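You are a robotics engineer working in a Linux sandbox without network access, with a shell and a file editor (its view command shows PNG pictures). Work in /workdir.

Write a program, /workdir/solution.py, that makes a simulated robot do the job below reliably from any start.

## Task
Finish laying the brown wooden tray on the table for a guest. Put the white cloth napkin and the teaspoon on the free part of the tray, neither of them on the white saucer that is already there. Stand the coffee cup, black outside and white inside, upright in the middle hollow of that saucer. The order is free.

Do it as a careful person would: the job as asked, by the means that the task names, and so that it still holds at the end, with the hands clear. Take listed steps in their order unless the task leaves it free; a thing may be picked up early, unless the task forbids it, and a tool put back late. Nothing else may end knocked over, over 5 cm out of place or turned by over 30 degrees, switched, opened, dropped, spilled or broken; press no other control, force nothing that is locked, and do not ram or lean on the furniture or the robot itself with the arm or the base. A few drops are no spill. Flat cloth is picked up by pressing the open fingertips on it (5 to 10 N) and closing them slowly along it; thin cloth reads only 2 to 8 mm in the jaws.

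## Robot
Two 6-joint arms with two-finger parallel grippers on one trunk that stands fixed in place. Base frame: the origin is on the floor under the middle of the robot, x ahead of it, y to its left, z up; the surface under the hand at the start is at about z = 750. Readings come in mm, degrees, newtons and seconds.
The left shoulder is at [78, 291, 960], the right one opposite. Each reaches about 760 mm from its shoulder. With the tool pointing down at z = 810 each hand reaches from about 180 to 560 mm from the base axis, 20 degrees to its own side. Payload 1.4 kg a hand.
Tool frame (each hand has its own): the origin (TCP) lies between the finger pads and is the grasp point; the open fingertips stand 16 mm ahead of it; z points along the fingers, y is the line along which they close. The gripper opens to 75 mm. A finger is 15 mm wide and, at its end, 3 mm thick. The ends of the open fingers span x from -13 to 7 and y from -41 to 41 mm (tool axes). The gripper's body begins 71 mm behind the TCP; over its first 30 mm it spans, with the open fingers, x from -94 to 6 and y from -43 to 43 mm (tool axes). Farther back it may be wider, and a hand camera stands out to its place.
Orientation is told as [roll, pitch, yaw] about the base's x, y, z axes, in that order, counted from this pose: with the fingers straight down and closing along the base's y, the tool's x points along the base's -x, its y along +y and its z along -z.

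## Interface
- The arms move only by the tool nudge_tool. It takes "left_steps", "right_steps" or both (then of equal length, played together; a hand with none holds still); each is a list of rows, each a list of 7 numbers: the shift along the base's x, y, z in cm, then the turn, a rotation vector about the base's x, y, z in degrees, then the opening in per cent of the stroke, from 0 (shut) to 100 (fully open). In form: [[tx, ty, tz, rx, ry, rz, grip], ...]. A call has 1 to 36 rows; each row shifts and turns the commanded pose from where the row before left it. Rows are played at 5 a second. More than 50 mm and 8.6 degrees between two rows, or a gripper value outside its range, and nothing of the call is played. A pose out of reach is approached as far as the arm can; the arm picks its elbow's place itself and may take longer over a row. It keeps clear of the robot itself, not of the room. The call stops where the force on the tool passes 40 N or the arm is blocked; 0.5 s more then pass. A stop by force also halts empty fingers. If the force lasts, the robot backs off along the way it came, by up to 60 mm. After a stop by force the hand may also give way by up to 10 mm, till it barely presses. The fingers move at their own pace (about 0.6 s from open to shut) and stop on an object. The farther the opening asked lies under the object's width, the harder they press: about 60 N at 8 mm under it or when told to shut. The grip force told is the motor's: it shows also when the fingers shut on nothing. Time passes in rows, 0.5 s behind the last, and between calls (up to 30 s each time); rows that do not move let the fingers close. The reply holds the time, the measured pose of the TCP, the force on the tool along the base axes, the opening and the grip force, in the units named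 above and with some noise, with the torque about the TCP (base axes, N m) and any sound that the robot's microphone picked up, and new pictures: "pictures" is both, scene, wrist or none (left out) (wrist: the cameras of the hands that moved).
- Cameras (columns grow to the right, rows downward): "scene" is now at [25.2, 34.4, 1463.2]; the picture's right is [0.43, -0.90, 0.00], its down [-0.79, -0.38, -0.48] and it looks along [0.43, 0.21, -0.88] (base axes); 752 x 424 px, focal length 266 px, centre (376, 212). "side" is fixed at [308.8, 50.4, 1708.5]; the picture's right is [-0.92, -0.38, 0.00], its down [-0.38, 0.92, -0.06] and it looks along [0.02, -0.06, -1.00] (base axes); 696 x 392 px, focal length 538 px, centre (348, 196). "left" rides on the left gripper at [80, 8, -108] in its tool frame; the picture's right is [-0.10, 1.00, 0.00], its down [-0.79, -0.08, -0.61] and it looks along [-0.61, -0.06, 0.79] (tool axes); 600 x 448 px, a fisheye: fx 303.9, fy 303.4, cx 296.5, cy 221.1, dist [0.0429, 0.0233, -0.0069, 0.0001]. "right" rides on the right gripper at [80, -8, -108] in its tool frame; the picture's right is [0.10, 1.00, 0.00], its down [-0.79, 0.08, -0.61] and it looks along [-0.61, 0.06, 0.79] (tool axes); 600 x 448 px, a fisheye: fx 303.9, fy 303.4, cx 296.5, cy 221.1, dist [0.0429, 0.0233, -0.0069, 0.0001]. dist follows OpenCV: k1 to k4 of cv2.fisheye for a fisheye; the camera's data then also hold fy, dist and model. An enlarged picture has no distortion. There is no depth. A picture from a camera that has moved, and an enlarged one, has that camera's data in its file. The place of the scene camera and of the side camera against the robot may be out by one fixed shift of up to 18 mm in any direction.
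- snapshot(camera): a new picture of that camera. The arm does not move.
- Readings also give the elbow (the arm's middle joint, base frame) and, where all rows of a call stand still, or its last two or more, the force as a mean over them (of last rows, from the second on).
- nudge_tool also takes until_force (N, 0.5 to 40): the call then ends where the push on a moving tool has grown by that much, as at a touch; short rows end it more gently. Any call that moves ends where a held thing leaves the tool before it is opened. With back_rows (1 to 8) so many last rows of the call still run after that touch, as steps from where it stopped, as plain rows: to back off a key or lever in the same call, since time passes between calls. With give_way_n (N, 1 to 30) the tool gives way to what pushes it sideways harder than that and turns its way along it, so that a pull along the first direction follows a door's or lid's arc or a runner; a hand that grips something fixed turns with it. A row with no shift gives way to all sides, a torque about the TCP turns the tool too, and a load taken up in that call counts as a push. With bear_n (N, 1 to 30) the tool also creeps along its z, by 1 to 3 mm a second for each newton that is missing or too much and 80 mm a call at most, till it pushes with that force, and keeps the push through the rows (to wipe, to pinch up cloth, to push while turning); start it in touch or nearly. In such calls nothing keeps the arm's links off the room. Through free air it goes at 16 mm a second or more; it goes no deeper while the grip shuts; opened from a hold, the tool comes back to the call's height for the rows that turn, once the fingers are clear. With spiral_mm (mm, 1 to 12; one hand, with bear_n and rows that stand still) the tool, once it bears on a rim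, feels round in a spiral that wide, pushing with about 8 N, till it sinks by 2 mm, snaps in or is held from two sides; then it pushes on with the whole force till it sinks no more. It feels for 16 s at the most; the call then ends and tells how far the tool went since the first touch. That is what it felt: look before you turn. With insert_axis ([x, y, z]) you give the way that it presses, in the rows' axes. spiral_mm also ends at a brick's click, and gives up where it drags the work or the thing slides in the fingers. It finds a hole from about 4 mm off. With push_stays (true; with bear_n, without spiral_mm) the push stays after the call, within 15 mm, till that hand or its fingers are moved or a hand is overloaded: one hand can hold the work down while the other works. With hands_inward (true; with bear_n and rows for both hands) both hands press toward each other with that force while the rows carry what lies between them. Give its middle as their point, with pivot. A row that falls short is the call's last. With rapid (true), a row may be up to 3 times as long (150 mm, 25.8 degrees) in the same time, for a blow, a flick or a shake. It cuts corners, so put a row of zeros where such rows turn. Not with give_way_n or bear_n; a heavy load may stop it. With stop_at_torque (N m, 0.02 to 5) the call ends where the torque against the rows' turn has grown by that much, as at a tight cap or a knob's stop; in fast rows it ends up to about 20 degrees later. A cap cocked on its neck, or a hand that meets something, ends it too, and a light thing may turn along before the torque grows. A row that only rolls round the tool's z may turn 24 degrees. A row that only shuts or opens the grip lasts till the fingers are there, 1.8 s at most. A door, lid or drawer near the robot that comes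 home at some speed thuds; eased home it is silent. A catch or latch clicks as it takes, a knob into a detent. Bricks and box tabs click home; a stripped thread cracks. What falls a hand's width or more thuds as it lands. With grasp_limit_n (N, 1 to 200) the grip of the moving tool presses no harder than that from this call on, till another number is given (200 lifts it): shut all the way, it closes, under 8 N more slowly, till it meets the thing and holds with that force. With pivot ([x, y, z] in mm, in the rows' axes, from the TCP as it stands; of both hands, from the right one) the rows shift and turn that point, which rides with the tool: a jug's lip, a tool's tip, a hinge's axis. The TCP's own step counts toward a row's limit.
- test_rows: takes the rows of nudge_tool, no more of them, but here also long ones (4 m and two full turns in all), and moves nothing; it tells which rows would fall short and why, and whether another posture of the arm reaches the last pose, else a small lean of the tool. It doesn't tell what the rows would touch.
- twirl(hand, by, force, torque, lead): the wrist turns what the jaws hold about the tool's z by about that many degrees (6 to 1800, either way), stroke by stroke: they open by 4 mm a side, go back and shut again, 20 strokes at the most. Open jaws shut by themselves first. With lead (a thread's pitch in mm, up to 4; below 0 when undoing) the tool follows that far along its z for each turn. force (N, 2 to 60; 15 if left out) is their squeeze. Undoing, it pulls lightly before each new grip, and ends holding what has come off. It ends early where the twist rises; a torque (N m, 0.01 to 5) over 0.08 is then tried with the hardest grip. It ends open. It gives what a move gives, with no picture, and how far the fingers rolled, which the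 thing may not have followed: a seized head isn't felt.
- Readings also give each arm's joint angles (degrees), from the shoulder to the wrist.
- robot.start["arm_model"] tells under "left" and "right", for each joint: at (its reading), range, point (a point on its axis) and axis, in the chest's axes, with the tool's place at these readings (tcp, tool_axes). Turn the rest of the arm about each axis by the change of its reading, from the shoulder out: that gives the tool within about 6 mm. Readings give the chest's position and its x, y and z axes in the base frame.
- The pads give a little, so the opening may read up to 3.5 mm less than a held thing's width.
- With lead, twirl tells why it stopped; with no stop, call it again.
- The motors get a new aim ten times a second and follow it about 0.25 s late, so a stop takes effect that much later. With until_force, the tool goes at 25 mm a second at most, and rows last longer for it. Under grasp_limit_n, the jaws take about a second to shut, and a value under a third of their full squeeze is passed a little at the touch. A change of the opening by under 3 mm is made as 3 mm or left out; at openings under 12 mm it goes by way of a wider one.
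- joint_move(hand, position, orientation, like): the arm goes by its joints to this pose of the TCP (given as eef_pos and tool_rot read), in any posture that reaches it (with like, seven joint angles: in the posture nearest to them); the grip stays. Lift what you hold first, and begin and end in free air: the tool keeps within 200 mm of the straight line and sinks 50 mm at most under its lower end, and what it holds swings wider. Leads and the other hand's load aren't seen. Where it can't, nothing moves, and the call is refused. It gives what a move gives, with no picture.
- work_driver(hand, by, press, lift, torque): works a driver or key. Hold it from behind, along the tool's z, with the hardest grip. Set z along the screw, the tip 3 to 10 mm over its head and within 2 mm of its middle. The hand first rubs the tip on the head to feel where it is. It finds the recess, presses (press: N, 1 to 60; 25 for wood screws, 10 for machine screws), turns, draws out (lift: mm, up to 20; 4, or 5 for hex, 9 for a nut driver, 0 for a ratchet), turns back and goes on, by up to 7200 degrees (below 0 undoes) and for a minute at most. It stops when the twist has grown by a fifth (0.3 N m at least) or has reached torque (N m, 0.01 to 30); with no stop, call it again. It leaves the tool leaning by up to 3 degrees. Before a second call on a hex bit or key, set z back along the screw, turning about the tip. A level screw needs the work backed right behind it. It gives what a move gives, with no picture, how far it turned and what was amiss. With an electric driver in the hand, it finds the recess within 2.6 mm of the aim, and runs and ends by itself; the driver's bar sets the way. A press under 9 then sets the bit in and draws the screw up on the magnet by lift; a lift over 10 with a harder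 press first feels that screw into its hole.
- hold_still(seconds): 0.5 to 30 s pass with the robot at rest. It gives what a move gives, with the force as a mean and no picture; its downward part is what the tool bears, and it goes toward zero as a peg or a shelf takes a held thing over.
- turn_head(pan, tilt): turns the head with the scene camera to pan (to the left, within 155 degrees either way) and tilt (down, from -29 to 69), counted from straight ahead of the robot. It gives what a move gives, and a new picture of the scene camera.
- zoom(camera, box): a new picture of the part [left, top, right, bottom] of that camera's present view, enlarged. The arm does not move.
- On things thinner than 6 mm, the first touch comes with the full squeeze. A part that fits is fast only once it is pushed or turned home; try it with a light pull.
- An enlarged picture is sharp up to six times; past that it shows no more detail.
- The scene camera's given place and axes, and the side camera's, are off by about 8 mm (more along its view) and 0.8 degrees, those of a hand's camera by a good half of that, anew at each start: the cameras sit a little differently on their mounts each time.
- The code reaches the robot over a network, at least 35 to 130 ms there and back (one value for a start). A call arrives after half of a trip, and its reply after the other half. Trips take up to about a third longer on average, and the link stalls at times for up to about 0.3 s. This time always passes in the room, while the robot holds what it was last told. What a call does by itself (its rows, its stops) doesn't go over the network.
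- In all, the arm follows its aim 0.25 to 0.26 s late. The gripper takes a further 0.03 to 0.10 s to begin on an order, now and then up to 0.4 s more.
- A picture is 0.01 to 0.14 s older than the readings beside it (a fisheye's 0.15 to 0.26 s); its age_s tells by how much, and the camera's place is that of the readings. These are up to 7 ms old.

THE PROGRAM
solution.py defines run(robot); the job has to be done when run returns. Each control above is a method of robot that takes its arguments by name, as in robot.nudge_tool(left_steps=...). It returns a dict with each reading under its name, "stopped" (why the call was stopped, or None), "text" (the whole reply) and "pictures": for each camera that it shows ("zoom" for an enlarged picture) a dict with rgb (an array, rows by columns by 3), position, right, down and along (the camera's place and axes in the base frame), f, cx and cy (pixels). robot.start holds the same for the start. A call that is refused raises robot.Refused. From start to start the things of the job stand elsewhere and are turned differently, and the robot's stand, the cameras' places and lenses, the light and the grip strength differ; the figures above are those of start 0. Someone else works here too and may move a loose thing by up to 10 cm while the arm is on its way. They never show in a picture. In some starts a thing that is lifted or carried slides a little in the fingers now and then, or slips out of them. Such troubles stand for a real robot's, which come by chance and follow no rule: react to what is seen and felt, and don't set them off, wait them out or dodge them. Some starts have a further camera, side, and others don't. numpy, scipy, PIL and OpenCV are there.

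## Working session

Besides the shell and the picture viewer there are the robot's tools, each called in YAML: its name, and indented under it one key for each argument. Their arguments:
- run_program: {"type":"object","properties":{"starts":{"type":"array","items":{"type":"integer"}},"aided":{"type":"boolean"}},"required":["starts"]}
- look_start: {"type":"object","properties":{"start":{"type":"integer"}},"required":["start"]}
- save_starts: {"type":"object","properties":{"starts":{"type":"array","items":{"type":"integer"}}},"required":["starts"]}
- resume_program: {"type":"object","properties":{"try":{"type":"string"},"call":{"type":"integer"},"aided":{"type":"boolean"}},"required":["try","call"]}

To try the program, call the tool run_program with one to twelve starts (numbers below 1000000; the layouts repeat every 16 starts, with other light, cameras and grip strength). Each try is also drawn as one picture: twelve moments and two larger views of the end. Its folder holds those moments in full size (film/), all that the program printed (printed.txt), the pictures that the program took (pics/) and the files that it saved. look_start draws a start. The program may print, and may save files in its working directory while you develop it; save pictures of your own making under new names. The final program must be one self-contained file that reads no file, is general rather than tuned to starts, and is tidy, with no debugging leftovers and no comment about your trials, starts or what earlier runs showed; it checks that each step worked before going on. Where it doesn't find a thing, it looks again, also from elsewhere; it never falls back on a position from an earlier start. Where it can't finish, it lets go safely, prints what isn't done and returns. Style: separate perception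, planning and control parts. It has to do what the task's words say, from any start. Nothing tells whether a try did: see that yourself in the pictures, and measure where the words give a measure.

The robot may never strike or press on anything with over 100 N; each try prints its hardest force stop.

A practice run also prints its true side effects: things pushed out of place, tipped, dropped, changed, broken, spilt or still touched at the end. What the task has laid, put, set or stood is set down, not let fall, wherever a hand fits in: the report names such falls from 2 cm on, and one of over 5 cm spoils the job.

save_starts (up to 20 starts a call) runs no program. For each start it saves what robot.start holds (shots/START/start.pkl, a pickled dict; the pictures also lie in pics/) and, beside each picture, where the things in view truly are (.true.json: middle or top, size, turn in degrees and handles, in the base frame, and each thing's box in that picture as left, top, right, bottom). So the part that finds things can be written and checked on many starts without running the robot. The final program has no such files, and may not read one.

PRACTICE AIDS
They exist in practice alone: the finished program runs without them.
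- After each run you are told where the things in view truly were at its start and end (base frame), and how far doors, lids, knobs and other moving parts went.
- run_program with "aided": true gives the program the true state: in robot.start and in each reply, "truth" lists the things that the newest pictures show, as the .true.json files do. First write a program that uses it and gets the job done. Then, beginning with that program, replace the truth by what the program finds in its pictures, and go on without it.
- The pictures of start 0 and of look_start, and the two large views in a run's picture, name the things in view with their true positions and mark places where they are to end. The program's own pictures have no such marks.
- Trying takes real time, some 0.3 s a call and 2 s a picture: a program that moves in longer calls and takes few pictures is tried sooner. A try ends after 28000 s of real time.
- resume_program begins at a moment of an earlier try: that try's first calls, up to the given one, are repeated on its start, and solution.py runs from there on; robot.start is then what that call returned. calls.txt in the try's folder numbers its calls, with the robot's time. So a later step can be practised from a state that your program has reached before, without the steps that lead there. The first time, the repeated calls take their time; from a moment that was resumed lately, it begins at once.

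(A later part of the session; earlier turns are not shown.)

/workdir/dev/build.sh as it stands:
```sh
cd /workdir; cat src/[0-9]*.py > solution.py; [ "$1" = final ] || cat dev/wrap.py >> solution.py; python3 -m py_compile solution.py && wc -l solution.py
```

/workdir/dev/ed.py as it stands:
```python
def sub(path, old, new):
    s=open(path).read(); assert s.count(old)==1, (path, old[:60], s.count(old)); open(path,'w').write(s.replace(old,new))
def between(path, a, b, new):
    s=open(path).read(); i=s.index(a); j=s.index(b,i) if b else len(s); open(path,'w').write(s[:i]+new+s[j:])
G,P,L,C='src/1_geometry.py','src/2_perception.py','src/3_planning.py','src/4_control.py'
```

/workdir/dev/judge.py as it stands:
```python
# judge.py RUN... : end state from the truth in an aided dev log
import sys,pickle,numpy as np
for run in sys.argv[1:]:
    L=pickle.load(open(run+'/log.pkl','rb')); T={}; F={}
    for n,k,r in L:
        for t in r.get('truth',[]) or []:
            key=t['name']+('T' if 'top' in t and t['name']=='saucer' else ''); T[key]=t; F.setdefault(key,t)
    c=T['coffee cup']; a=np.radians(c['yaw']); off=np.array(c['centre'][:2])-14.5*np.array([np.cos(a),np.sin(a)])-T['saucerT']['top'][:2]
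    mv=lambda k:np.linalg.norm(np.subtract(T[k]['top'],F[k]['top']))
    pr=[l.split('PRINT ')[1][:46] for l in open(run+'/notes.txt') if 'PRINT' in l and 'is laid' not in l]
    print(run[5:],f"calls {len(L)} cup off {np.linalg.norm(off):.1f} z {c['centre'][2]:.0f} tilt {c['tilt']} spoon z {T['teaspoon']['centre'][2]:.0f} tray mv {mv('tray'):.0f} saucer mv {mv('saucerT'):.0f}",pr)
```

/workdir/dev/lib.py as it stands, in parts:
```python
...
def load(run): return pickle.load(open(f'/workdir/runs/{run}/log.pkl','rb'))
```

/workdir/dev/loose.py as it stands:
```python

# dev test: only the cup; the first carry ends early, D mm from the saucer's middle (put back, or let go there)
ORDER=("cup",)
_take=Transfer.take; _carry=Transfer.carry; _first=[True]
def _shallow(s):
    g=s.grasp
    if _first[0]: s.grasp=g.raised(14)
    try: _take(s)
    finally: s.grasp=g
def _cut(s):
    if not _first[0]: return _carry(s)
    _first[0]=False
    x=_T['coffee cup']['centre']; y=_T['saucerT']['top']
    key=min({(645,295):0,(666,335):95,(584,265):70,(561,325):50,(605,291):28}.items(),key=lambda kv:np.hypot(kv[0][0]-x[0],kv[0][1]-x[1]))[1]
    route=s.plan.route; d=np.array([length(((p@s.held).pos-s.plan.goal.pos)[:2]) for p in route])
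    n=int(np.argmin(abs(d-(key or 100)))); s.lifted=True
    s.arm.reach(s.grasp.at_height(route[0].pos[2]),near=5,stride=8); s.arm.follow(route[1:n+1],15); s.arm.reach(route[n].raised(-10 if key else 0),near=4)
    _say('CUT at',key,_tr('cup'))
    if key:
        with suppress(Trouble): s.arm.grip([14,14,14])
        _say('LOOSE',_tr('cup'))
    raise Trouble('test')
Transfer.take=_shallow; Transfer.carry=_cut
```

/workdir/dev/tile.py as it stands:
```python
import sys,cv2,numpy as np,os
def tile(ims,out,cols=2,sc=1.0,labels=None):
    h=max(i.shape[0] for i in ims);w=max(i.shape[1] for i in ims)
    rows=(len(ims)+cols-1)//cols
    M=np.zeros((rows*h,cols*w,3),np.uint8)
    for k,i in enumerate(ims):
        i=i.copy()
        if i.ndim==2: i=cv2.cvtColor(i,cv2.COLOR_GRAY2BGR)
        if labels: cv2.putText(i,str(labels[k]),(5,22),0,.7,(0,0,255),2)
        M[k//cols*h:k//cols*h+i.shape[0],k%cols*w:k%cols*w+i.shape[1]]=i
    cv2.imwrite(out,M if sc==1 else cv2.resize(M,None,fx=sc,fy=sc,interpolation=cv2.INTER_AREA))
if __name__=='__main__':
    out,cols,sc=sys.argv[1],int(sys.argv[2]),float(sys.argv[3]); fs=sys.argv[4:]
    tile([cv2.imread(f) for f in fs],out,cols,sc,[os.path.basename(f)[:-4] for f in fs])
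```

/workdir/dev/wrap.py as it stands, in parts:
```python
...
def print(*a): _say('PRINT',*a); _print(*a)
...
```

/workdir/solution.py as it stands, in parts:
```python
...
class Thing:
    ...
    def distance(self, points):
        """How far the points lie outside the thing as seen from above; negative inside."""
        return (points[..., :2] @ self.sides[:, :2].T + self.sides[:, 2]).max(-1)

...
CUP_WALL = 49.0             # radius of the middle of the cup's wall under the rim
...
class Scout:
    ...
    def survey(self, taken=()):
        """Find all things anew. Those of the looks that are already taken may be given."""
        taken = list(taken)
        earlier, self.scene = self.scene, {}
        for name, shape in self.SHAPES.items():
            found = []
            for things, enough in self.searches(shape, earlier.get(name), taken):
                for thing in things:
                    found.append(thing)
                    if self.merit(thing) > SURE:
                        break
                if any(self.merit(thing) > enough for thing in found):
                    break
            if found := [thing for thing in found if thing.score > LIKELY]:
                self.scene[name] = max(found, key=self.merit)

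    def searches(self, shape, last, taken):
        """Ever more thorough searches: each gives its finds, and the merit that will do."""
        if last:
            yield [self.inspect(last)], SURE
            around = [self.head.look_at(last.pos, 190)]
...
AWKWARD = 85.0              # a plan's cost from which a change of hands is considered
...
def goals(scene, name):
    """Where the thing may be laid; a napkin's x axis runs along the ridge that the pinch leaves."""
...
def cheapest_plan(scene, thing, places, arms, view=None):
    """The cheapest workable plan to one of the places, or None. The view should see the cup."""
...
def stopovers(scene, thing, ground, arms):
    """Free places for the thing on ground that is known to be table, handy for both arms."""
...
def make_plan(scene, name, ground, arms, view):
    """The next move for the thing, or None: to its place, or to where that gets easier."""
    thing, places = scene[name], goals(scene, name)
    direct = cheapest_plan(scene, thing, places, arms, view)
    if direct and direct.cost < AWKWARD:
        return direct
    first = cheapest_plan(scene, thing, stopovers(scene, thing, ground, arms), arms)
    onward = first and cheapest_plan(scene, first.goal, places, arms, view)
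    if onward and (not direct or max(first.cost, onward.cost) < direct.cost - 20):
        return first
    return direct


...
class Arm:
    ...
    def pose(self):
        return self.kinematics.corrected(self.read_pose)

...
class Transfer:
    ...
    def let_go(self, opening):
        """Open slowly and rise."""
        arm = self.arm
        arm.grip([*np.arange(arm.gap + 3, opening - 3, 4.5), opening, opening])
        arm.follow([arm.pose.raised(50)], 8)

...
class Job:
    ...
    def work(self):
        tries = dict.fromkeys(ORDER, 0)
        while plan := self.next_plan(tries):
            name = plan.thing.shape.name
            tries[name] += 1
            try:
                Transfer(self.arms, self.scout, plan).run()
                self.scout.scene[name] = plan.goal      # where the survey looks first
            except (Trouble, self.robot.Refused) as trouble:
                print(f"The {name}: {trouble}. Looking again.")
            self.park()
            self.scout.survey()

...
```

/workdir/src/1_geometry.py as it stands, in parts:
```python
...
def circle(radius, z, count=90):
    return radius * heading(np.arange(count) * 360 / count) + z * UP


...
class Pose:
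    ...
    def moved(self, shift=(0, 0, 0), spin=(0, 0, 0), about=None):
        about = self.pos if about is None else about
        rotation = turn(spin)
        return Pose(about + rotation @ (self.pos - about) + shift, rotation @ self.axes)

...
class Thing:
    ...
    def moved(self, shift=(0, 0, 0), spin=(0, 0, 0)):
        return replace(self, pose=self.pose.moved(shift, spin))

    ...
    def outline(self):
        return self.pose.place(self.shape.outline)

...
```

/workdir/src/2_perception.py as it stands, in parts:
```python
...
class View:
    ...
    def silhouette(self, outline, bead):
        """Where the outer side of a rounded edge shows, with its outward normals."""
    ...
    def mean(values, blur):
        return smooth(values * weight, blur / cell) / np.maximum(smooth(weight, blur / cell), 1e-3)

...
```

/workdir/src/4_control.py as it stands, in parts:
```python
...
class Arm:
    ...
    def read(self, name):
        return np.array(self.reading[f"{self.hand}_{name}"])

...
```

run_program:
  starts: [25,20,23,43,45]
  aided: true

```text
start 25: the program ran to its end; ended at 149 s after 101 calls; force stops 0; side effects: none; picture: runs/027_start25/film.png
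truly, at the start (base frame, mm): cloth napkin middle [393.0, 22.0, 752.0], its own corners [[401.0, 100.0, 751.0], [387.0, 94.0, 753.0], [392.0, 92.0, 753.0], [396.0, 94.0, 755.0]], 28% lying open; tray top [554.0, -61.0, 754.0], turned -134.0 degrees; teaspoon middle [443.0, 140.0, 757.0], turned -21.0 degrees; coffee cup middle [645.0, 295.0, 784.0], turned 96.0 degrees; saucer top [611.0, -30.0, 761.0], turned -135.0 degrees; wooden tray middle [554.0, -61.0, 757.0], turned -134.0 degrees; saucer middle [611.0, -30.0, 765.0], turned -135.0 degrees
truly, at the end (base frame, mm): cloth napkin middle [393.0, 22.0, 752.0], its own corners [[401.0, 100.0, 751.0], [387.0, 94.0, 753.0], [392.0, 92.0, 753.0], [396.0, 94.0, 755.0]], 28% lying open; tray top [554.0, -61.0, 754.0], turned -134.0 degrees; teaspoon middle [443.0, 140.0, 757.0], turned -21.0 degrees; coffee cup middle [622.0, -23.0, 796.0], turned 27.0 degrees; saucer top [611.0, -30.0, 761.0], turned -135.0 degrees
The cup: test. Looking again.
The tray is laid.

start 20: the program ran to its end; ended at 130 s after 94 calls; force stops 0; side effects: cup tipped; coffee cup was let fall 4 cm into its place; picture: runs/027_start20/film.png
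truly, at the start (base frame, mm): cloth napkin middle [393.0, 22.0, 752.0], its own corners [[401.0, 100.0, 751.0], [387.0, 94.0, 753.0], [392.0, 92.0, 753.0], [396.0, 94.0, 755.0]], 28% lying open; tray top [554.0, -61.0, 754.0], turned -134.0 degrees; teaspoon middle [462.0, 201.0, 757.0], turned -156.0 degrees; coffee cup middle [666.0, 335.0, 784.0], turned -12.0 degrees; saucer top [611.0, -30.0, 761.0], turned -135.0 degrees; wooden tray middle [554.0, -61.0, 757.0], turned -134.0 degrees; saucer middle [611.0, -30.0, 765.0], turned -135.0 degrees
truly, at the end (base frame, mm): cloth napkin middle [393.0, 22.0, 752.0], its own corners [[401.0, 100.0, 751.0], [387.0, 94.0, 753.0], [392.0, 92.0, 753.0], [396.0, 94.0, 755.0]], 28% lying open; tray top [554.0, -61.0, 754.0], turned -134.0 degrees; teaspoon middle [462.0, 201.0, 757.0], turned -156.0 degrees; coffee cup middle [668.0, 94.0, 786.0], turned -15.0 degrees; saucer top [612.0, -31.0, 761.0], turned -134.0 degrees
The cup: test. Looking again.
Not done: the cup can't be found.

start 23: the program ran to its end; ended at 126 s after 100 calls; force stops 0; side effects: saucer was pushed out of place; picture: runs/027_start23/film.png
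truly, at the start (base frame, mm): cloth napkin middle [357.0, -14.0, 752.0], its own corners [[366.0, 65.0, 751.0], [351.0, 58.0, 753.0], [357.0, 57.0, 753.0], [361.0, 59.0, 755.0]], 28% lying open; tray top [518.0, -96.0, 754.0], turned -134.0 degrees; teaspoon middle [393.0, 78.0, 757.0], turned 129.0 degrees; coffee cup middle [584.0, 265.0, 784.0], turned -127.0 degrees; saucer top [576.0, -65.0, 761.0], turned -135.0 degrees; wooden tray middle [518.0, -96.0, 757.0], turned -134.0 degrees; saucer middle [576.0, -65.0, 765.0], turned -135.0 degrees
truly, at the end (base frame, mm): cloth napkin middle [357.0, -14.0, 752.0], its own corners [[366.0, 65.0, 751.0], [351.0, 58.0, 753.0], [357.0, 57.0, 753.0], [361.0, 59.0, 755.0]], 28% lying open; tray top [518.0, -96.0, 754.0], turned -134.0 degrees; teaspoon middle [393.0, 78.0, 757.0], turned 129.0 degrees; coffee cup middle [571.0, 5.0, 794.0], turned -121.0 degrees; saucer top [575.0, -58.0, 774.0], turned -138.0 degrees
The cup: test. Looking again.
Not done: the saucer can't be found; the cup can't be found.

start 43: the program ran to its end; ended at 118 s after 96 calls; force stops 0; side effects: saucer was pushed out of place; coffee cup was let fall 4 cm into its place; picture: runs/027_start43/film.png
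truly, at the start (base frame, mm): cloth napkin middle [322.0, 22.0, 752.0], its own corners [[330.0, 100.0, 751.0], [316.0, 94.0, 753.0], [322.0, 92.0, 753.0], [325.0, 94.0, 755.0]], 28% lying open; tray top [483.0, -61.0, 754.0], turned -134.0 degrees; teaspoon middle [346.0, 170.0, 757.0], turned 44.0 degrees; coffee cup middle [561.0, 325.0, 784.0], turned 130.0 degrees; saucer top [540.0, -30.0, 761.0], turned -135.0 degrees; wooden tray middle [483.0, -61.0, 757.0], turned -134.0 degrees; saucer middle [540.0, -30.0, 765.0], turned -135.0 degrees
truly, at the end (base frame, mm): cloth napkin middle [322.0, 22.0, 752.0], its own corners [[330.0, 100.0, 751.0], [316.0, 94.0, 753.0], [322.0, 92.0, 753.0], [325.0, 94.0, 755.0]], 28% lying open; tray top [483.0, -61.0, 754.0], turned -134.0 degrees; teaspoon middle [346.0, 170.0, 757.0], turned 44.0 degrees; coffee cup middle [522.0, 63.0, 791.0], turned 143.0 degrees; saucer top [539.0, -25.0, 773.0], turned -138.0 degrees
The cup: test. Looking again.
Not done: the saucer can't be found; the cup isn't in its place.

start 45: the program ran to its end; ended at 157 s after 107 calls; force stops 0; side effects: none; picture: runs/027_start45/film.png
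truly, at the start (base frame, mm): cloth napkin middle [322.0, 22.0, 752.0], its own corners [[330.0, 100.0, 751.0], [316.0, 94.0, 753.0], [322.0, 92.0, 753.0], [325.0, 94.0, 755.0]], 28% lying open; tray top [483.0, -61.0, 754.0], turned -134.0 degrees; teaspoon middle [403.0, 134.0, 757.0], turned -45.0 degrees; coffee cup middle [605.0, 291.0, 784.0], turned 125.0 degrees; saucer top [540.0, -30.0, 761.0], turned -135.0 degrees; wooden tray middle [483.0, -61.0, 757.0], turned -134.0 degrees; saucer middle [540.0, -30.0, 765.0], turned -135.0 degrees
truly, at the end (base frame, mm): cloth napkin middle [322.0, 22.0, 752.0], its own corners [[330.0, 100.0, 751.0], [316.0, 94.0, 753.0], [322.0, 92.0, 753.0], [325.0, 94.0, 755.0]], 28% lying open; tray top [483.0, -61.0, 754.0], turned -134.0 degrees; teaspoon middle [403.0, 134.0, 757.0], turned -45.0 degrees; coffee cup middle [528.0, -21.0, 796.0], turned 138.0 degrees; saucer top [541.0, -30.0, 761.0], turned -135.0 degrees
The cup: test. Looking again.
The tray is laid.
```

```bash
cd /workdir && python3 dev/judge.py runs/027* | cut -c1-100; for r in runs/027*; do echo $r; grep -E "PLAN|CUT|LOOSE|PRINT|SURVEY" $r/notes.txt | tail -n +3 | sed -E 's/SURVEY.*(cup \[[^|]*).*/\1/' | cut -c1-130; done
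```

```text
027_start20 calls 95 cup off 135.4 z 786 tilt 48 spoon z 757 tray mv 0 saucer mv 1 ['The cup: test. 
027_start23 calls 101 cup off 75.5 z 794 tilt 8 spoon z 757 tray mv 0 saucer mv 15 ['The cup: test. 
027_start25 calls 102 cup off 2.0 z 796 tilt 0 spoon z 757 tray mv 0 saucer mv 0 ['The cup: test. Lo
027_start43 calls 97 cup off 79.5 z 791 tilt 19 spoon z 757 tray mv 0 saucer mv 13 ['The cup: test. 
027_start45 calls 108 cup off 2.3 z 796 tilt 0 spoon z 757 tray mv 0 saucer mv 1 ['The cup: test. Lo
runs/027_start20
[39] CUT at 95 TRUE rel [ 9.6 95.8] tilt 2 z 31.0
[40] LOOSE TRUE rel [ 42.  127.8] tilt 48 z -10.0
[53] PRINT The cup: test. Looking again.
[95] SURVEY tray [538.6 -60.  750. ] yaw 46 tilt 0.0 sc 0.73 | saucer [595.6 -29.2 754. ] yaw 0 tilt 0.0 sc 0.99 | spoon [445.8 20
[95] PRINT Not done: the cup can't be found.
runs/027_start23
[34] CUT at 70 TRUE rel [ 9.3 74.9] tilt 4 z 29.5
[35] LOOSE TRUE rel [ 3.5 75.4] tilt 8 z -1.0
[49] PRINT The cup: test. Looking again.
[101] SURVEY tray [ 513.1 -106.1  750. ] yaw 46 tilt 0.0 sc 0.63 | spoon [387.5  70.  750. ] yaw 129 tilt 0.0 sc 0.95 | napkin [35
[101] PRINT Not done: the saucer can't be found; the cup can't be found.
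runs/027_start25
[38] CUT at 0 TRUE rel [ 30.1 118.6] tilt 7 z 19.5
[45] PRINT The cup: test. Looking again.
[52] cup [651.1 294.9 749.9] yaw 100 tilt 0.5 sc 1.00 
[52] PLAN cup left cost 67 open 42 tilt 43/43 route 24 z 852..876
[102] cup [604.7 -26.1 760.9] yaw 20 tilt 1.0 sc 0.82 
[102] PRINT The tray is laid.
runs/027_start43
[31] CUT at 50 TRUE rel [11.4 48.5] tilt 3 z 40.5
[32] LOOSE TRUE rel [-5.6 77.1] tilt 17 z -4.5
[46] PRINT The cup: test. Looking again.
[97] cup [531.6  46.  757.8] yaw 129 tilt 19.4 sc 0.96 
[97] PRINT Not done: the saucer can't be found; the cup isn't in its place.
runs/027_start45
[32] CUT at 28 TRUE rel [18.8 18.2] tilt 7 z 29.0
[33] LOOSE TRUE rel [18.4  8. ] tilt 6 z 3.0
[46] PRINT The cup: test. Looking again.
[64] cup [561.4 -17.9 761.1] yaw 124 tilt 4.0 sc 0.84 
[64] PLAN cup right cost 37 open 42 tilt 23/25 route 10 z 876..876
[108] cup [536.7 -28.3 761. ] yaw 144 tilt 0.9 sc 0.74 
[108] PRINT The tray is laid.
```

```bash
cd /workdir; python3 - <<'EOF'
exec(open('dev/lib.py').read())
ims=[]
for r in ('027_start23','027_start43','027_start20'):
    L=load(r); last=max(i for i,(n,k,x) in enumerate(L) if n=='nudge_tool' and i<60 and L[i+1][0]=='zoom')
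    ims.append(np.ascontiguousarray(L[last+1][2]['pictures']['zoom']['rgb'][:,:,::-1]))
    print([ (t['name'],t.get('tilt')) for t in L[last+1][2]['truth']])
tile(ims,'dev/t.png',3,0.8)
EOF
```

```text
[('cloth napkin', None), ('tray', None), ('teaspoon', 0), ('coffee cup', 8), ('saucer', None)]
[('cloth napkin', None), ('tray', None), ('teaspoon', 0), ('coffee cup', 19), ('saucer', None)]
[('cloth napkin', None), ('tray', None), ('teaspoon', 0), ('coffee cup', 48), ('saucer', None)]
```

View /workdir/dev/t.png

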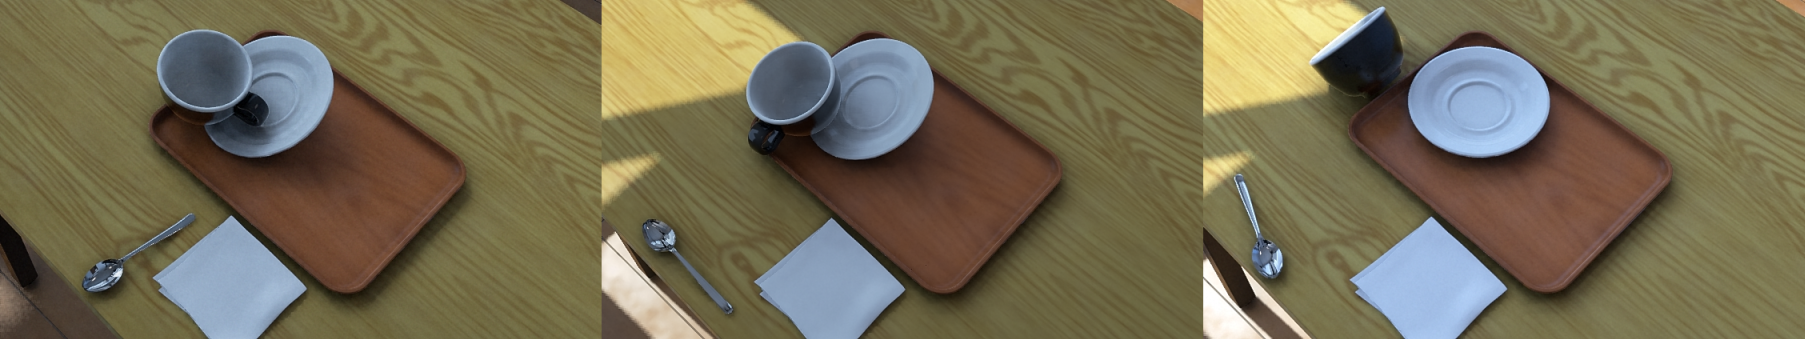

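```bash
cd /workdir && cat > dev/s3.py <<'EOF'
import sys,pickle,types,numpy as np
np.set_printoptions(precision=1,suppress=True)
class Refused(Exception): pass
class Fake:
    def __init__(s,L): s.L=L; s.i=0; s.start=L[0][2]; s.Refused=Refused
    def __getattr__(s,n):
        def f(**k):
            s.i+=1; assert s.L[s.i][0]==n; return s.L[s.i][2]
        return f
run=sys.argv[1]; src=open(run+'/solution.py').read()
M=types.ModuleType('m'); sys.modules['m']=M; g=M.__dict__; exec(src,g)
L=pickle.load(open(run+'/log.pkl','rb')); R=Fake(L)
old=g['Scout'].inspect
def ins(s,guess,views=None):
    r=old(s,guess,views)
    if R.i>45 and guess.shape.name in('cup','saucer'): print(R.i,guess.shape.name,guess.pos,f'{guess.score:.2f} ->',r.pos,f'{r.score:.2f} tilt {r.pose.tilt:.0f}')
    return r
g['Scout'].inspect=ins
import os; os.chdir('/tmp'); g['run'](R)
EOF
python3 dev/s3.py runs/027_start23 | grep cup; echo; python3 dev/s3.py runs/027_start43 | grep cup
```

```text
The cup: test. Looking again.
88 cup [588.4 265.9 749.9] 1.00 -> [570.5 265.1 751.5] 0.12 tilt 12
90 cup [537.5 400.  750. ] 0.46 -> [536.6 406.5 750. ] 0.27 tilt 1
91 cup [582.5 442.5 750. ] 0.43 -> [568.4 451.4 751.2] 0.27 tilt 11
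92 cup [417.5  62.5 750. ] 0.40 -> [407.   59.4 750.8] 0.32 tilt 9
93 cup [580. -85. 750.] 0.64 -> [572.2 -77.9 754.2] 0.42 tilt 5
94 cup [327.5 -20.  750. ] 0.58 -> [329.6 -19.9 750.2] 0.28 tilt 5
95 cup [242.5 272.5 750. ] 0.49 -> [225.  278.8 753.3] 0.26 tilt 18
96 cup [580. -85. 750.] 0.63 -> [571.3 -77.8 754.4] 0.42 tilt 6
97 cup [327.5 -20.  750. ] 0.58 -> [321.3 -16.6 750.4] 0.27 tilt 6
98 cup [242.5 272.5 750. ] 0.49 -> [231.4 278.7 751.8] 0.29 tilt 14
98 cup [570.  -87.5 750. ] 0.72 -> [561.8 -77.  754. ] 0.43 tilt 1
98 cup [320. -40. 750.] 0.61 -> [310.8 -48.3 751.7] 0.29 tilt 13
98 cup [717.5 305.  750. ] 0.45 -> [729.1 284.3 753.4] 0.27 tilt 18
Not done: the saucer can't be found; the cup can't be found.

The cup: test. Looking again.
92 cup [557.6 316.3 749.9] 1.00 -> [565.5 337.8 751.1] 0.10 tilt 10
94 cup [525.  70. 750.] 0.46 -> [531.6  46.  757.8] 0.96 tilt 19
Not done: the saucer can't be found; the cup isn't in its place.
```

```bash
cd /workdir && cat > /tmp/e.py <<'EOF'
exec(open('dev/ed.py').read())
sub(P,'''                self.scene[name] = max(found, key=self.merit)
''','''                self.scene[name] = max(found, key=self.merit)
        cup, saucer = self.scene.get("cup"), earlier.get("saucer")
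        if cup and saucer and saucer.distance(cup.pos) < CUP_WALL:
            # A cup that stands on the saucer's edge tips it up, so that it isn't recognised.
            self.scene.setdefault("saucer", replace(saucer, score=0))
''')
between(L,'''    thing, places = scene[name], goals(scene, name)
    direct''','''    onward = first''','''    thing, places = scene[name], goals(scene, name)
    direct = cheapest_plan(scene, thing, places, arms, view)
    in_the_way = name == "cup" and not scene["saucer"].score
    if direct and direct.cost < AWKWARD and not in_the_way:
        return direct
    first = cheapest_plan(scene, thing, stopovers(scene, thing, ground, arms), arms)
    if in_the_way:
        return first
''')
sub(C,'''        """Open slowly and rise."""
        arm = self.arm
''','''        """Open slowly and rise. The next survey first looks for the thing here."""
        arm = self.arm
        self.scout.scene[self.name] = self.load
''')
sub(C,'''                self.scout.scene[name] = plan.goal      # where the survey looks first
''','')
sub('dev/loose.py','{(645,295):0,(666,335):95,','{(645,295):60,(666,335):40,')
EOF
python3 /tmp/e.py && sh dev/build.sh && cat dev/loose.py >> solution.py
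```

```text
1609 solution.py
```

run_program:
  starts: [25,20,23,43]
  aided: true

```text
start 25: the program ran to its end; ended at 367 s after 269 calls; force stops 0; side effects: none; picture: runs/028_start25/film.png
truly, at the start (base frame, mm): cloth napkin middle [393.0, 22.0, 752.0], its own corners [[401.0, 100.0, 751.0], [387.0, 94.0, 753.0], [392.0, 92.0, 753.0], [396.0, 94.0, 755.0]], 28% lying open; tray top [554.0, -61.0, 754.0], turned -134.0 degrees; teaspoon middle [443.0, 140.0, 757.0], turned -21.0 degrees; coffee cup middle [645.0, 295.0, 784.0], turned 96.0 degrees; saucer top [611.0, -30.0, 761.0], turned -135.0 degrees; wooden tray middle [554.0, -61.0, 757.0], turned -134.0 degrees; saucer middle [611.0, -30.0, 765.0], turned -135.0 degrees
truly, at the end (base frame, mm): cloth napkin middle [393.0, 22.0, 752.0], its own corners [[401.0, 100.0, 751.0], [387.0, 94.0, 753.0], [392.0, 92.0, 753.0], [396.0, 94.0, 755.0]], 28% lying open; tray top [554.0, -61.0, 754.0], turned -134.0 degrees; teaspoon middle [443.0, 140.0, 757.0], turned -21.0 degrees; coffee cup middle [628.0, -30.0, 796.0], turned 2.0 degrees; saucer top [614.0, -30.0, 761.0], turned -130.0 degrees
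The cup: test. Looking again.
The cup: it has been moved. Looking again.
The cup: it has been moved. Looking again.
The tray is laid.

start 20: the program ran to its end; ended at 200 s after 146 calls; force stops 0; side effects: none; picture: runs/028_start20/film.png
truly, at the start (base frame, mm): cloth napkin middle [393.0, 22.0, 752.0], its own corners [[401.0, 100.0, 751.0], [387.0, 94.0, 753.0], [392.0, 92.0, 753.0], [396.0, 94.0, 755.0]], 28% lying open; tray top [554.0, -61.0, 754.0], turned -134.0 degrees; teaspoon middle [462.0, 201.0, 757.0], turned -156.0 degrees; coffee cup middle [666.0, 335.0, 784.0], turned -12.0 degrees; saucer top [611.0, -30.0, 761.0], turned -135.0 degrees; wooden tray middle [554.0, -61.0, 757.0], turned -134.0 degrees; saucer middle [611.0, -30.0, 765.0], turned -135.0 degrees
truly, at the end (base frame, mm): cloth napkin middle [393.0, 22.0, 752.0], its own corners [[401.0, 100.0, 751.0], [387.0, 94.0, 753.0], [392.0, 92.0, 753.0], [396.0, 94.0, 755.0]], 28% lying open; tray top [554.0, -61.0, 754.0], turned -134.0 degrees; teaspoon middle [462.0, 201.0, 757.0], turned -156.0 degrees; coffee cup middle [624.0, -29.0, 796.0], turned 7.0 degrees; saucer top [611.0, -30.0, 761.0], turned -135.0 degrees
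The cup: test. Looking again.
The tray is laid.

start 23: the program ran to its end; ended at 125 s after 97 calls; force stops 0; side effects: saucer was pushed out of place; picture: runs/028_start23/film.png
truly, at the start (base frame, mm): cloth napkin middle [357.0, -14.0, 752.0], its own corners [[366.0, 65.0, 751.0], [351.0, 58.0, 753.0], [357.0, 57.0, 753.0], [361.0, 59.0, 755.0]], 28% lying open; tray top [518.0, -96.0, 754.0], turned -134.0 degrees; teaspoon middle [393.0, 78.0, 757.0], turned 129.0 degrees; coffee cup middle [584.0, 265.0, 784.0], turned -127.0 degrees; saucer top [576.0, -65.0, 761.0], turned -135.0 degrees; wooden tray middle [518.0, -96.0, 757.0], turned -134.0 degrees; saucer middle [576.0, -65.0, 765.0], turned -135.0 degrees
truly, at the end (base frame, mm): cloth napkin middle [357.0, -14.0, 752.0], its own corners [[366.0, 65.0, 751.0], [351.0, 58.0, 753.0], [357.0, 57.0, 753.0], [361.0, 59.0, 755.0]], 28% lying open; tray top [518.0, -96.0, 754.0], turned -134.0 degrees; teaspoon middle [393.0, 78.0, 757.0], turned 129.0 degrees; coffee cup middle [571.0, 1.0, 794.0], turned -119.0 degrees; saucer top [575.0, -59.0, 775.0], turned -137.0 degrees
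The cup: test. Looking again.
Not done: the saucer can't be found; the cup can't be found.

start 43: the program ran to its end; ended at 243 s after 168 calls; force stops 0; side effects: none; picture: runs/028_start43/film.png
truly, at the start (base frame, mm): cloth napkin middle [322.0, 22.0, 752.0], its own corners [[330.0, 100.0, 751.0], [316.0, 94.0, 753.0], [322.0, 92.0, 753.0], [325.0, 94.0, 755.0]], 28% lying open; tray top [483.0, -61.0, 754.0], turned -134.0 degrees; teaspoon middle [346.0, 170.0, 757.0], turned 44.0 degrees; coffee cup middle [561.0, 325.0, 784.0], turned 130.0 degrees; saucer top [540.0, -30.0, 761.0], turned -135.0 degrees; wooden tray middle [483.0, -61.0, 757.0], turned -134.0 degrees; saucer middle [540.0, -30.0, 765.0], turned -135.0 degrees
truly, at the end (base frame, mm): cloth napkin middle [322.0, 22.0, 752.0], its own corners [[330.0, 100.0, 751.0], [316.0, 94.0, 753.0], [322.0, 92.0, 753.0], [325.0, 94.0, 755.0]], 28% lying open; tray top [483.0, -61.0, 754.0], turned -134.0 degrees; teaspoon middle [346.0, 170.0, 757.0], turned 44.0 degrees; coffee cup middle [524.0, -33.0, 796.0], turned -179.0 degrees; saucer top [540.0, -30.0, 761.0], turned -135.0 degrees
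The cup: test. Looking again.
The cup: the fingers meet something on the way down. Looking again.
The tray is laid.
```

```bash
cd /workdir && python3 dev/judge.py runs/028* | cut -c1-90; for r in runs/028*; do echo $r; grep -E "PLAN|CUT|LOOSE|PRINT|SURVEY" $r/notes.txt | tail -n +3 | sed -E 's/SURVEY.*(saucer \[[^|]*\| cup \[[^|]*).*/\1/' | cut -c1-130; done
```

```text
028_start20 calls 147 cup off 1.6 z 796 tilt 0 spoon z 757 tray mv 0 saucer mv 0 ['The cup
028_start23 calls 98 cup off 72.7 z 794 tilt 8 spoon z 757 tray mv 0 saucer mv 15 ['The cu
028_start25 calls 270 cup off 0.7 z 796 tilt 0 spoon z 757 tray mv 0 saucer mv 3 ['The cup
028_start43 calls 169 cup off 3.1 z 796 tilt 0 spoon z 757 tray mv 0 saucer mv 0 ['The cup
runs/028_start20
[36] CUT at 40 TRUE rel [ 5.7 46.3] tilt 2 z 34.5
[37] LOOSE TRUE rel [-0.2 18. ] tilt 6 z 2.0
[52] PRINT The cup: test. Looking again.
[69] saucer [594.4 -29.2 754. ] yaw 0 tilt 0.0 sc 0.74 | cup [597.1  -8.4 761.2] yaw 112 tilt 4.7 sc 0.79 
[69] PLAN cup right cost 50 open 42 tilt 39/43 route 8 z 879..879
[147] saucer [594.4 -29.4 754. ] yaw 0 tilt 0.0 sc 0.74 | cup [594.1 -29.9 760.9] yaw 3 tilt 0.8 sc 0.83 
[147] PRINT The tray is laid.
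runs/028_start23
[32] CUT at 70 TRUE rel [ 8.5 73.4] tilt 4 z 23.0
[33] LOOSE TRUE rel [ 3.2 72.6] tilt 8 z -1.5
[46] PRINT The cup: test. Looking again.
[98] SURVEY tray [ 513.3 -105.2  750. ] yaw 46 tilt 0.0 sc 0.63 | spoon [387.5  70.8 750. ] yaw 129 tilt 0.0 sc 0.95 | napkin [353
[98] PRINT Not done: the saucer can't be found; the cup can't be found.
runs/028_start25
[34] CUT at 60 TRUE rel [14.7 69.9] tilt 6 z 17.5
[35] LOOSE TRUE rel [ 9.6 69.1] tilt 4 z 3.5
[47] PRINT The cup: test. Looking again.
[91] SURVEY tray [550.8 -58.3 750. ] yaw 46 tilt 0.0 sc 0.65 | cup [627.6  49.2 754.2] yaw 36 tilt 3.6 sc 0.87 | spoon [440.6 141.
[91] PLAN cup left cost 44 open 42 tilt 43/43 route 16 z 881..881
[95] PRINT The cup: it has been moved. Looking again.
[137] saucer [616.7 -47.5 754. ] yaw 0 tilt 0.0 sc 0.48 | cup [627.6  49.2 754.2] yaw 36 tilt 3.6 sc 0.87 
[137] PLAN cup right cost 58 open 42 tilt 45/43 route 10 z 875..876
[141] PRINT The cup: it has been moved. Looking again.
[183] SURVEY tray [550.8 -58.3 750. ] yaw 46 tilt 0.0 sc 0.65 | cup [627.6  49.2 754.2] yaw 40 tilt 3.6 sc 0.88 | spoon [440.6 141
[183] PLAN cup left cost 43 open 42 tilt 45/43 route 16 z 880..880
[225] saucer [609.8 -28.8 754. ] yaw 0 tilt 0.0 sc 0.90 | cup [533.8 194.3 749.9] yaw 40 tilt 0.7 sc 1.00 
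[225] PLAN cup left cost 58 open 42 tilt 43/43 route 20 z 852..876
[270] saucer [611.1 -27.4 754. ] yaw 0 tilt 0.0 sc 0.74 | cup [609.1 -27.5 760.9] yaw 92 tilt 1.0 sc 0.83 
[270] PRINT The tray is laid.
runs/028_start43
[31] CUT at 50 TRUE rel [11.3 46.3] tilt 2 z 32.5
[32] LOOSE TRUE rel [13.4 52.5] tilt 9 z -1.5
[44] PRINT The cup: test. Looking again.
[88] SURVEY tray [477.5 -59.2 750. ] yaw 47 tilt 0.0 sc 0.63 | cup [554.1  26.  754.9] yaw 148 tilt 9.1 sc 0.92 | spoon [338.6 171
[88] PLAN cup right cost 26 open 42 tilt 30/25 route 16 z 872..874
[106] PRINT The cup: the fingers meet something on the way down. Looking again.
[115] saucer [533.1 -27.3 754. ] yaw 0 tilt 0.0 sc 0.71 | cup [543.4 -11.7 761.1] yaw 108 tilt 4.1 sc 0.81 
[115] PLAN cup right cost 34 open 42 tilt 21/25 route 14 z 878..878
[169] saucer [534.4 -26.9 754. ] yaw 0 tilt 0.0 sc 0.75 | cup [532.5 -29.8 760.9] yaw -177 tilt 0.7 sc 0.86 
[169] PRINT The tray is laid.
```

```bash
cd /workdir; python3 dev/s3.py runs/028_start23 | grep cup | head -4; cat > dev/s4.py <<'EOF'
exec(open('dev/s3.py').read().split("old=g['Scout']")[0])
import cv2,os
old=g['find_cup']; got=[]
def fc(views,guess,reach,rise):
    r=old(views,guess,reach,rise)
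    if R.i>60 and not got: got.append((views[0],guess,r,R.i))
    return r
g['find_cup']=fc; os.chdir('/tmp'); g['run'](R)
view,guess,r,i=got[0]; im=np.ascontiguousarray(L[i][2]['pictures']['zoom']['rgb'][:,:,::-1]).copy()
for t,col in ((guess,(0,255,0)),(r,(0,0,255))):
    for p in view.silhouette(t.outline,2.5)[0]: cv2.circle(im,(int(p[0]),int(p[1])),1,col,-1)
cv2.imwrite('/workdir/dev/t.png',im)
for lean in (8,14,20):
  for a in range(0,360,60):
    c=g['replace'](guess,pose=guess.pose.moved(spin=lean*g['heading'](a),about=guess.outline.mean(0))); s=g['settle'](view,c,24); m=g['measure_cup']([view],s,0.5,6); m2=g['measure_cup']([view],s,8,12)
    print(lean,a,f'{s.score:.2f} | {m.score:.2f} {m.pose.tilt:.0f}',m.pos,f'| {m2.score:.2f} {m2.pose.tilt:.0f}',m2.pos)
print([t for t in L[i][2]['truth'] if t['name']=='coffee cup'])
EOF
python3 dev/s4.py runs/028_start23 | cut -c1-400
```

```text
The cup: test. Looking again.
85 cup [590.1 270.1 732.9] 0.00 -> [589.3 251.9 750.7] 0.12 tilt 9
87 cup [537.5 400.  750. ] 0.45 -> [533.3 411.4 750.3] 0.24 tilt 5
88 cup [582.5 442.5 750. ] 0.43 -> [576.8 447.6 750.1] 0.27 tilt 3
The cup: test. Looking again.
Not done: the saucer can't be found; the cup can't be found.
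8 0 0.08 | 0.07 10 [587.4 278.  750.9] | 0.07 6 [584.2 264.5 749.4]
8 60 0.10 | 0.08 2 [610.  258.2 750. ] | 0.12 3 [611.  258.6 749.7]
8 120 0.07 | 0.06 7 [570.6 258.3 750.5] | 0.07 6 [572.2 258.5 750.4]
8 180 0.12 | 0.14 7 [614.5 255.7 750.5] | 0.14 7 [617.5 257.4 751. ]
8 240 0.12 | 0.08 6 [615.2 255.7 750.4] | 0.10 9 [606.9 248.3 752.9]
8 300 0.10 | 0.12 8 [609.2 252.5 750.6] | 0.11 7 [609.7 253.5 755.3]
14 0 0.07 | 0.08 12 [574.7 290.1 751.4] | 0.06 13 [579.7 293.  750.2]
14 60 0.08 | 0.07 14 [563.  287.1 751.9] | 0.07 15 [560.6 287.9 752.6]
14 120 0.09 | 0.06 11 [566.  253.4 751.2] | 0.06 8 [571.4 256.7 751.7]
14 180 0.11 | 0.13 14 [614.9 246.6 752. ] | 0.11 9 [617.7 254.  748.4]
14 240 0.08 | 0.03 16 [584.2 250.8 752.7] | 0.06 18 [585.7 249.4 753.3]
14 300 0.09 | 0.08 18 [618.4 256.2 753.3] | 0.10 20 [618.3 254.6 756.4]
20 0 0.08 | 0.04 18 [574.3 297.  753.4] | 0.06 16 [577.6 294.4 753. ]
20 60 0.12 | 0.14 18 [555.3 262.3 753.2] | 0.14 18 [554.8 262.1 753.5]
20 120 0.09 | 0.06 20 [580.1 276.8 754.2] | 0.08 21 [578.4 302.1 751.4]
20 180 0.12 | 0.11 22 [615.6 243.  754.7] | 0.10 19 [614.9 246.6 754.5]
20 240 0.11 | 0.08 21 [628.4 249.1 754.5] | 0.10 20 [628.1 255.1 753.8]
20 300 0.11 | 0.10 22 [621.6 260.2 755. ] | 0.11 26 [623.7 265.4 759.2]
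[{'name': 'coffee cup', 'centre': [571.0, 1.0, 794.0], 'size': [133.0, 104.0, 69.0], 'yaw': -119.0, 'tilt': 8, 'foot_top_z': [748.0, 840.0]}]
```

View /workdir/dev/t.png

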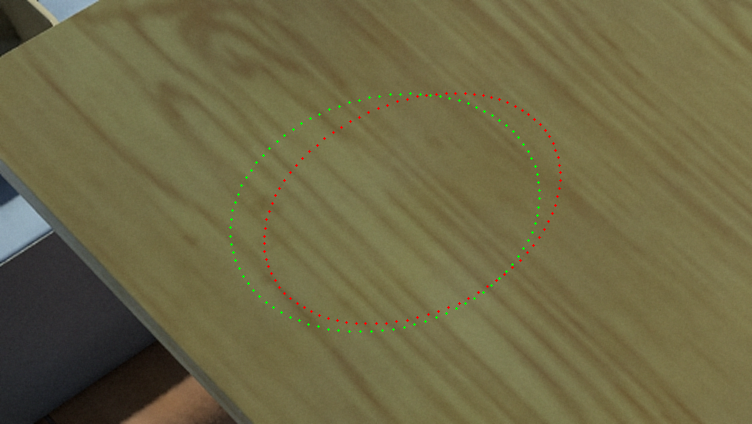

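```bash
cd /workdir && python3 - <<'EOF'
import pickle,glob
for f in sorted(glob.glob('runs/02[05]*/log.pkl')+glob.glob('runs/01[4-8]*/log.pkl')):
    import os
    if 'left the tool' not in open(os.path.dirname(f)+'/printed.txt').read(): continue
    L=pickle.load(open(f,'rb'))
    for i,(n,k,r) in enumerate(L):
        if r.get('stopped') and 'left the tool' in r['stopped']:
            h='left' if 'left_steps' in k else 'right'; print(f[5:-8],i,h,'gap',r[h+'_finger_gap'],'rows',len(k[h+'_steps']),r['stopped'][:18],'first row',[round(x,1) for x in k[h+'_steps'][0][:3]])
EOF
sed -i "s/with suppress(Trouble): s.arm.grip(\[14,14,14\])/with suppress(Trouble): s.arm.grip([14,14,14])\n        s.arm.follow([s.arm.pose.raised(12)],6); s.arm.grip([0,0,0])/" dev/loose.py; sh dev/build.sh && cat dev/loose.py >> solution.py
```

```text
016_start11 69 left gap 0.0 rows 5 stopped in row 5 ( first row [0.1, -0.0, 0.7]
016_start15 24 right gap 7.6 rows 23 stopped in row 21  first row [0.0, 0.0, 0.0]
018_start17 70 right gap 0.0 rows 10 stopped in row 6 ( first row [-0.1, -1.4, -0.2]
018_start29 88 left gap 0.0 rows 11 stopped in row 10  first row [-0.1, -1.4, 0.1]
020_start21 77 left gap 0.0 rows 12 stopped in row 9 ( first row [-0.1, -0.7, 0.0]
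020_start23 75 left gap 0.0 rows 5 stopped in row 5 ( first row [0.0, -0.0, 0.6]
020_start33 114 left gap 0.0 rows 10 stopped in row 10  first row [-0.8, -0.3, -0.0]
025_start1161 61 left gap 0.0 rows 4 stopped in row 4 ( first row [0.2, -0.1, 0.7]
025_start1161 91 left gap 0.0 rows 10 stopped in row 7 ( first row [0.0, -1.4, 0.1]
1609 solution.py
```

run_program:
  starts: [23,39]
  aided: true

```text
start 23: the program ran to its end; ended at 317 s after 224 calls; force stops 0; side effects: none; picture: runs/029_start23/film.png
truly, at the start (base frame, mm): cloth napkin middle [357.0, -14.0, 752.0], its own corners [[366.0, 65.0, 751.0], [351.0, 58.0, 753.0], [357.0, 57.0, 753.0], [361.0, 59.0, 755.0]], 28% lying open; tray top [518.0, -96.0, 754.0], turned -134.0 degrees; teaspoon middle [393.0, 78.0, 757.0], turned 129.0 degrees; coffee cup middle [584.0, 265.0, 784.0], turned -127.0 degrees; saucer top [576.0, -65.0, 761.0], turned -135.0 degrees; wooden tray middle [518.0, -96.0, 757.0], turned -134.0 degrees; saucer middle [576.0, -65.0, 765.0], turned -135.0 degrees
truly, at the end (base frame, mm): cloth napkin middle [357.0, -14.0, 752.0], its own corners [[366.0, 65.0, 751.0], [351.0, 58.0, 753.0], [357.0, 57.0, 753.0], [361.0, 59.0, 755.0]], 28% lying open; tray top [518.0, -96.0, 754.0], turned -134.0 degrees; teaspoon middle [393.0, 78.0, 757.0], turned 129.0 degrees; coffee cup middle [568.0, -81.0, 796.0], turned -110.0 degrees; saucer top [576.0, -65.0, 761.0], turned -136.0 degrees
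The cup: test. Looking again.
The cup: the hand doesn't see it where the head did. Looking again.
The cup: the saucer isn't where it was. Looking again.
The tray is laid.

start 39: the program ran to its end; ended at 276 s after 198 calls; force stops 0; side effects: none; picture: runs/029_start39/film.png
truly, at the start (base frame, mm): cloth napkin middle [357.0, -14.0, 752.0], its own corners [[366.0, 65.0, 751.0], [351.0, 58.0, 753.0], [357.0, 57.0, 753.0], [361.0, 59.0, 755.0]], 28% lying open; tray top [518.0, -96.0, 754.0], turned -134.0 degrees; teaspoon middle [393.0, 78.0, 757.0], turned 129.0 degrees; coffee cup middle [584.0, 265.0, 784.0], turned -127.0 degrees; saucer top [576.0, -65.0, 761.0], turned -135.0 degrees; wooden tray middle [518.0, -96.0, 757.0], turned -134.0 degrees; saucer middle [576.0, -65.0, 765.0], turned -135.0 degrees
truly, at the end (base frame, mm): cloth napkin middle [357.0, -14.0, 752.0], its own corners [[366.0, 65.0, 751.0], [351.0, 58.0, 753.0], [357.0, 57.0, 753.0], [361.0, 59.0, 755.0]], 28% lying open; tray top [518.0, -96.0, 754.0], turned -134.0 degrees; teaspoon middle [393.0, 78.0, 757.0], turned 129.0 degrees; coffee cup middle [566.0, -75.0, 796.0], turned -132.0 degrees; saucer top [577.0, -65.0, 761.0], turned -134.0 degrees
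The cup: test. Looking again.
The tray is laid.
```

```bash
cd /workdir && python3 dev/judge.py runs/029* | cut -c1-90; for r in runs/029*; do echo $r; grep -E "PLAN|CUT|LOOSE|PRINT|SURVEY" $r/notes.txt | tail -n +3 | sed -E 's/SURVEY.*(saucer \[[^|]*\| cup \[[^|]*).*/\1/; s/SURVEY.*(cup \[[^|]*).*/\1/' | cut -c1-130; done
```

```text
029_start23 calls 225 cup off 3.9 z 796 tilt 0 spoon z 757 tray mv 0 saucer mv 0 ['The cup
029_start39 calls 199 cup off 1.5 z 796 tilt 0 spoon z 757 tray mv 0 saucer mv 1 ['The cup
runs/029_start23
[32] CUT at 70 TRUE rel [ 9.5 73.4] tilt 3 z 24.0
[35] LOOSE TRUE rel [ 5.  72.7] tilt 9 z -1.5
[37] PRINT The cup: test. Looking again.
[78] cup [586.2   6.4 754.9] yaw 142 tilt 9.1 sc 0.89 
[78] PLAN cup left cost 26 open 42 tilt 34/25 route 14 z 874..874
[86] PRINT The cup: the hand doesn't see it where the head did. Looking again.
[128] saucer [342.5 396.7 754. ] yaw 0 tilt 0.0 sc 0.46 | cup [586.1   6.4 754.9] yaw 138 tilt 9.1 sc 0.89 
[128] PLAN cup left cost 32 open 42 tilt 33/25 route 36 z 872..878
[159] PRINT The cup: the saucer isn't where it was. Looking again.
[176] saucer [570. -75. 754.] yaw 0 tilt 0.0 sc 0.99 | cup [457.9 206.9 749.9] yaw -122 tilt 0.6 sc 1.00 
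[176] PLAN cup left cost 55 open 42 tilt 44/43 route 24 z 852..876
[225] saucer [570.5 -75.8 754. ] yaw 0 tilt 0.0 sc 0.69 | cup [567.6 -76.6 761. ] yaw -104 tilt 0.9 sc 0.90 
[225] PRINT The tray is laid.
runs/029_start39
[36] CUT at 70 TRUE rel [12.1 77.1] tilt 5 z 24.0
[39] LOOSE TRUE rel [ 9.9 75.2] tilt 7 z -0.5
[41] PRINT The cup: test. Looking again.
[82] cup [581.2  16.5 754.6] yaw -120 tilt 7.5 sc 0.94 
[82] PLAN cup right cost 26 open 42 tilt 33/25 route 14 z 877..877
[126] saucer [560.8 -67.5 754. ] yaw 0 tilt 0.0 sc 0.99 | cup [445.9 116.6 749.9] yaw -116 tilt 1.0 sc 1.00 
[126] PLAN cup right cost 41 open 42 tilt 34/35 route 18 z 852..876
[199] saucer [560.2 -66.9 754. ] yaw 0 tilt 0.0 sc 0.75 | cup [559.3 -65.9 760.9] yaw -139 tilt 0.9 sc 0.91 
[199] PRINT The tray is laid.
```

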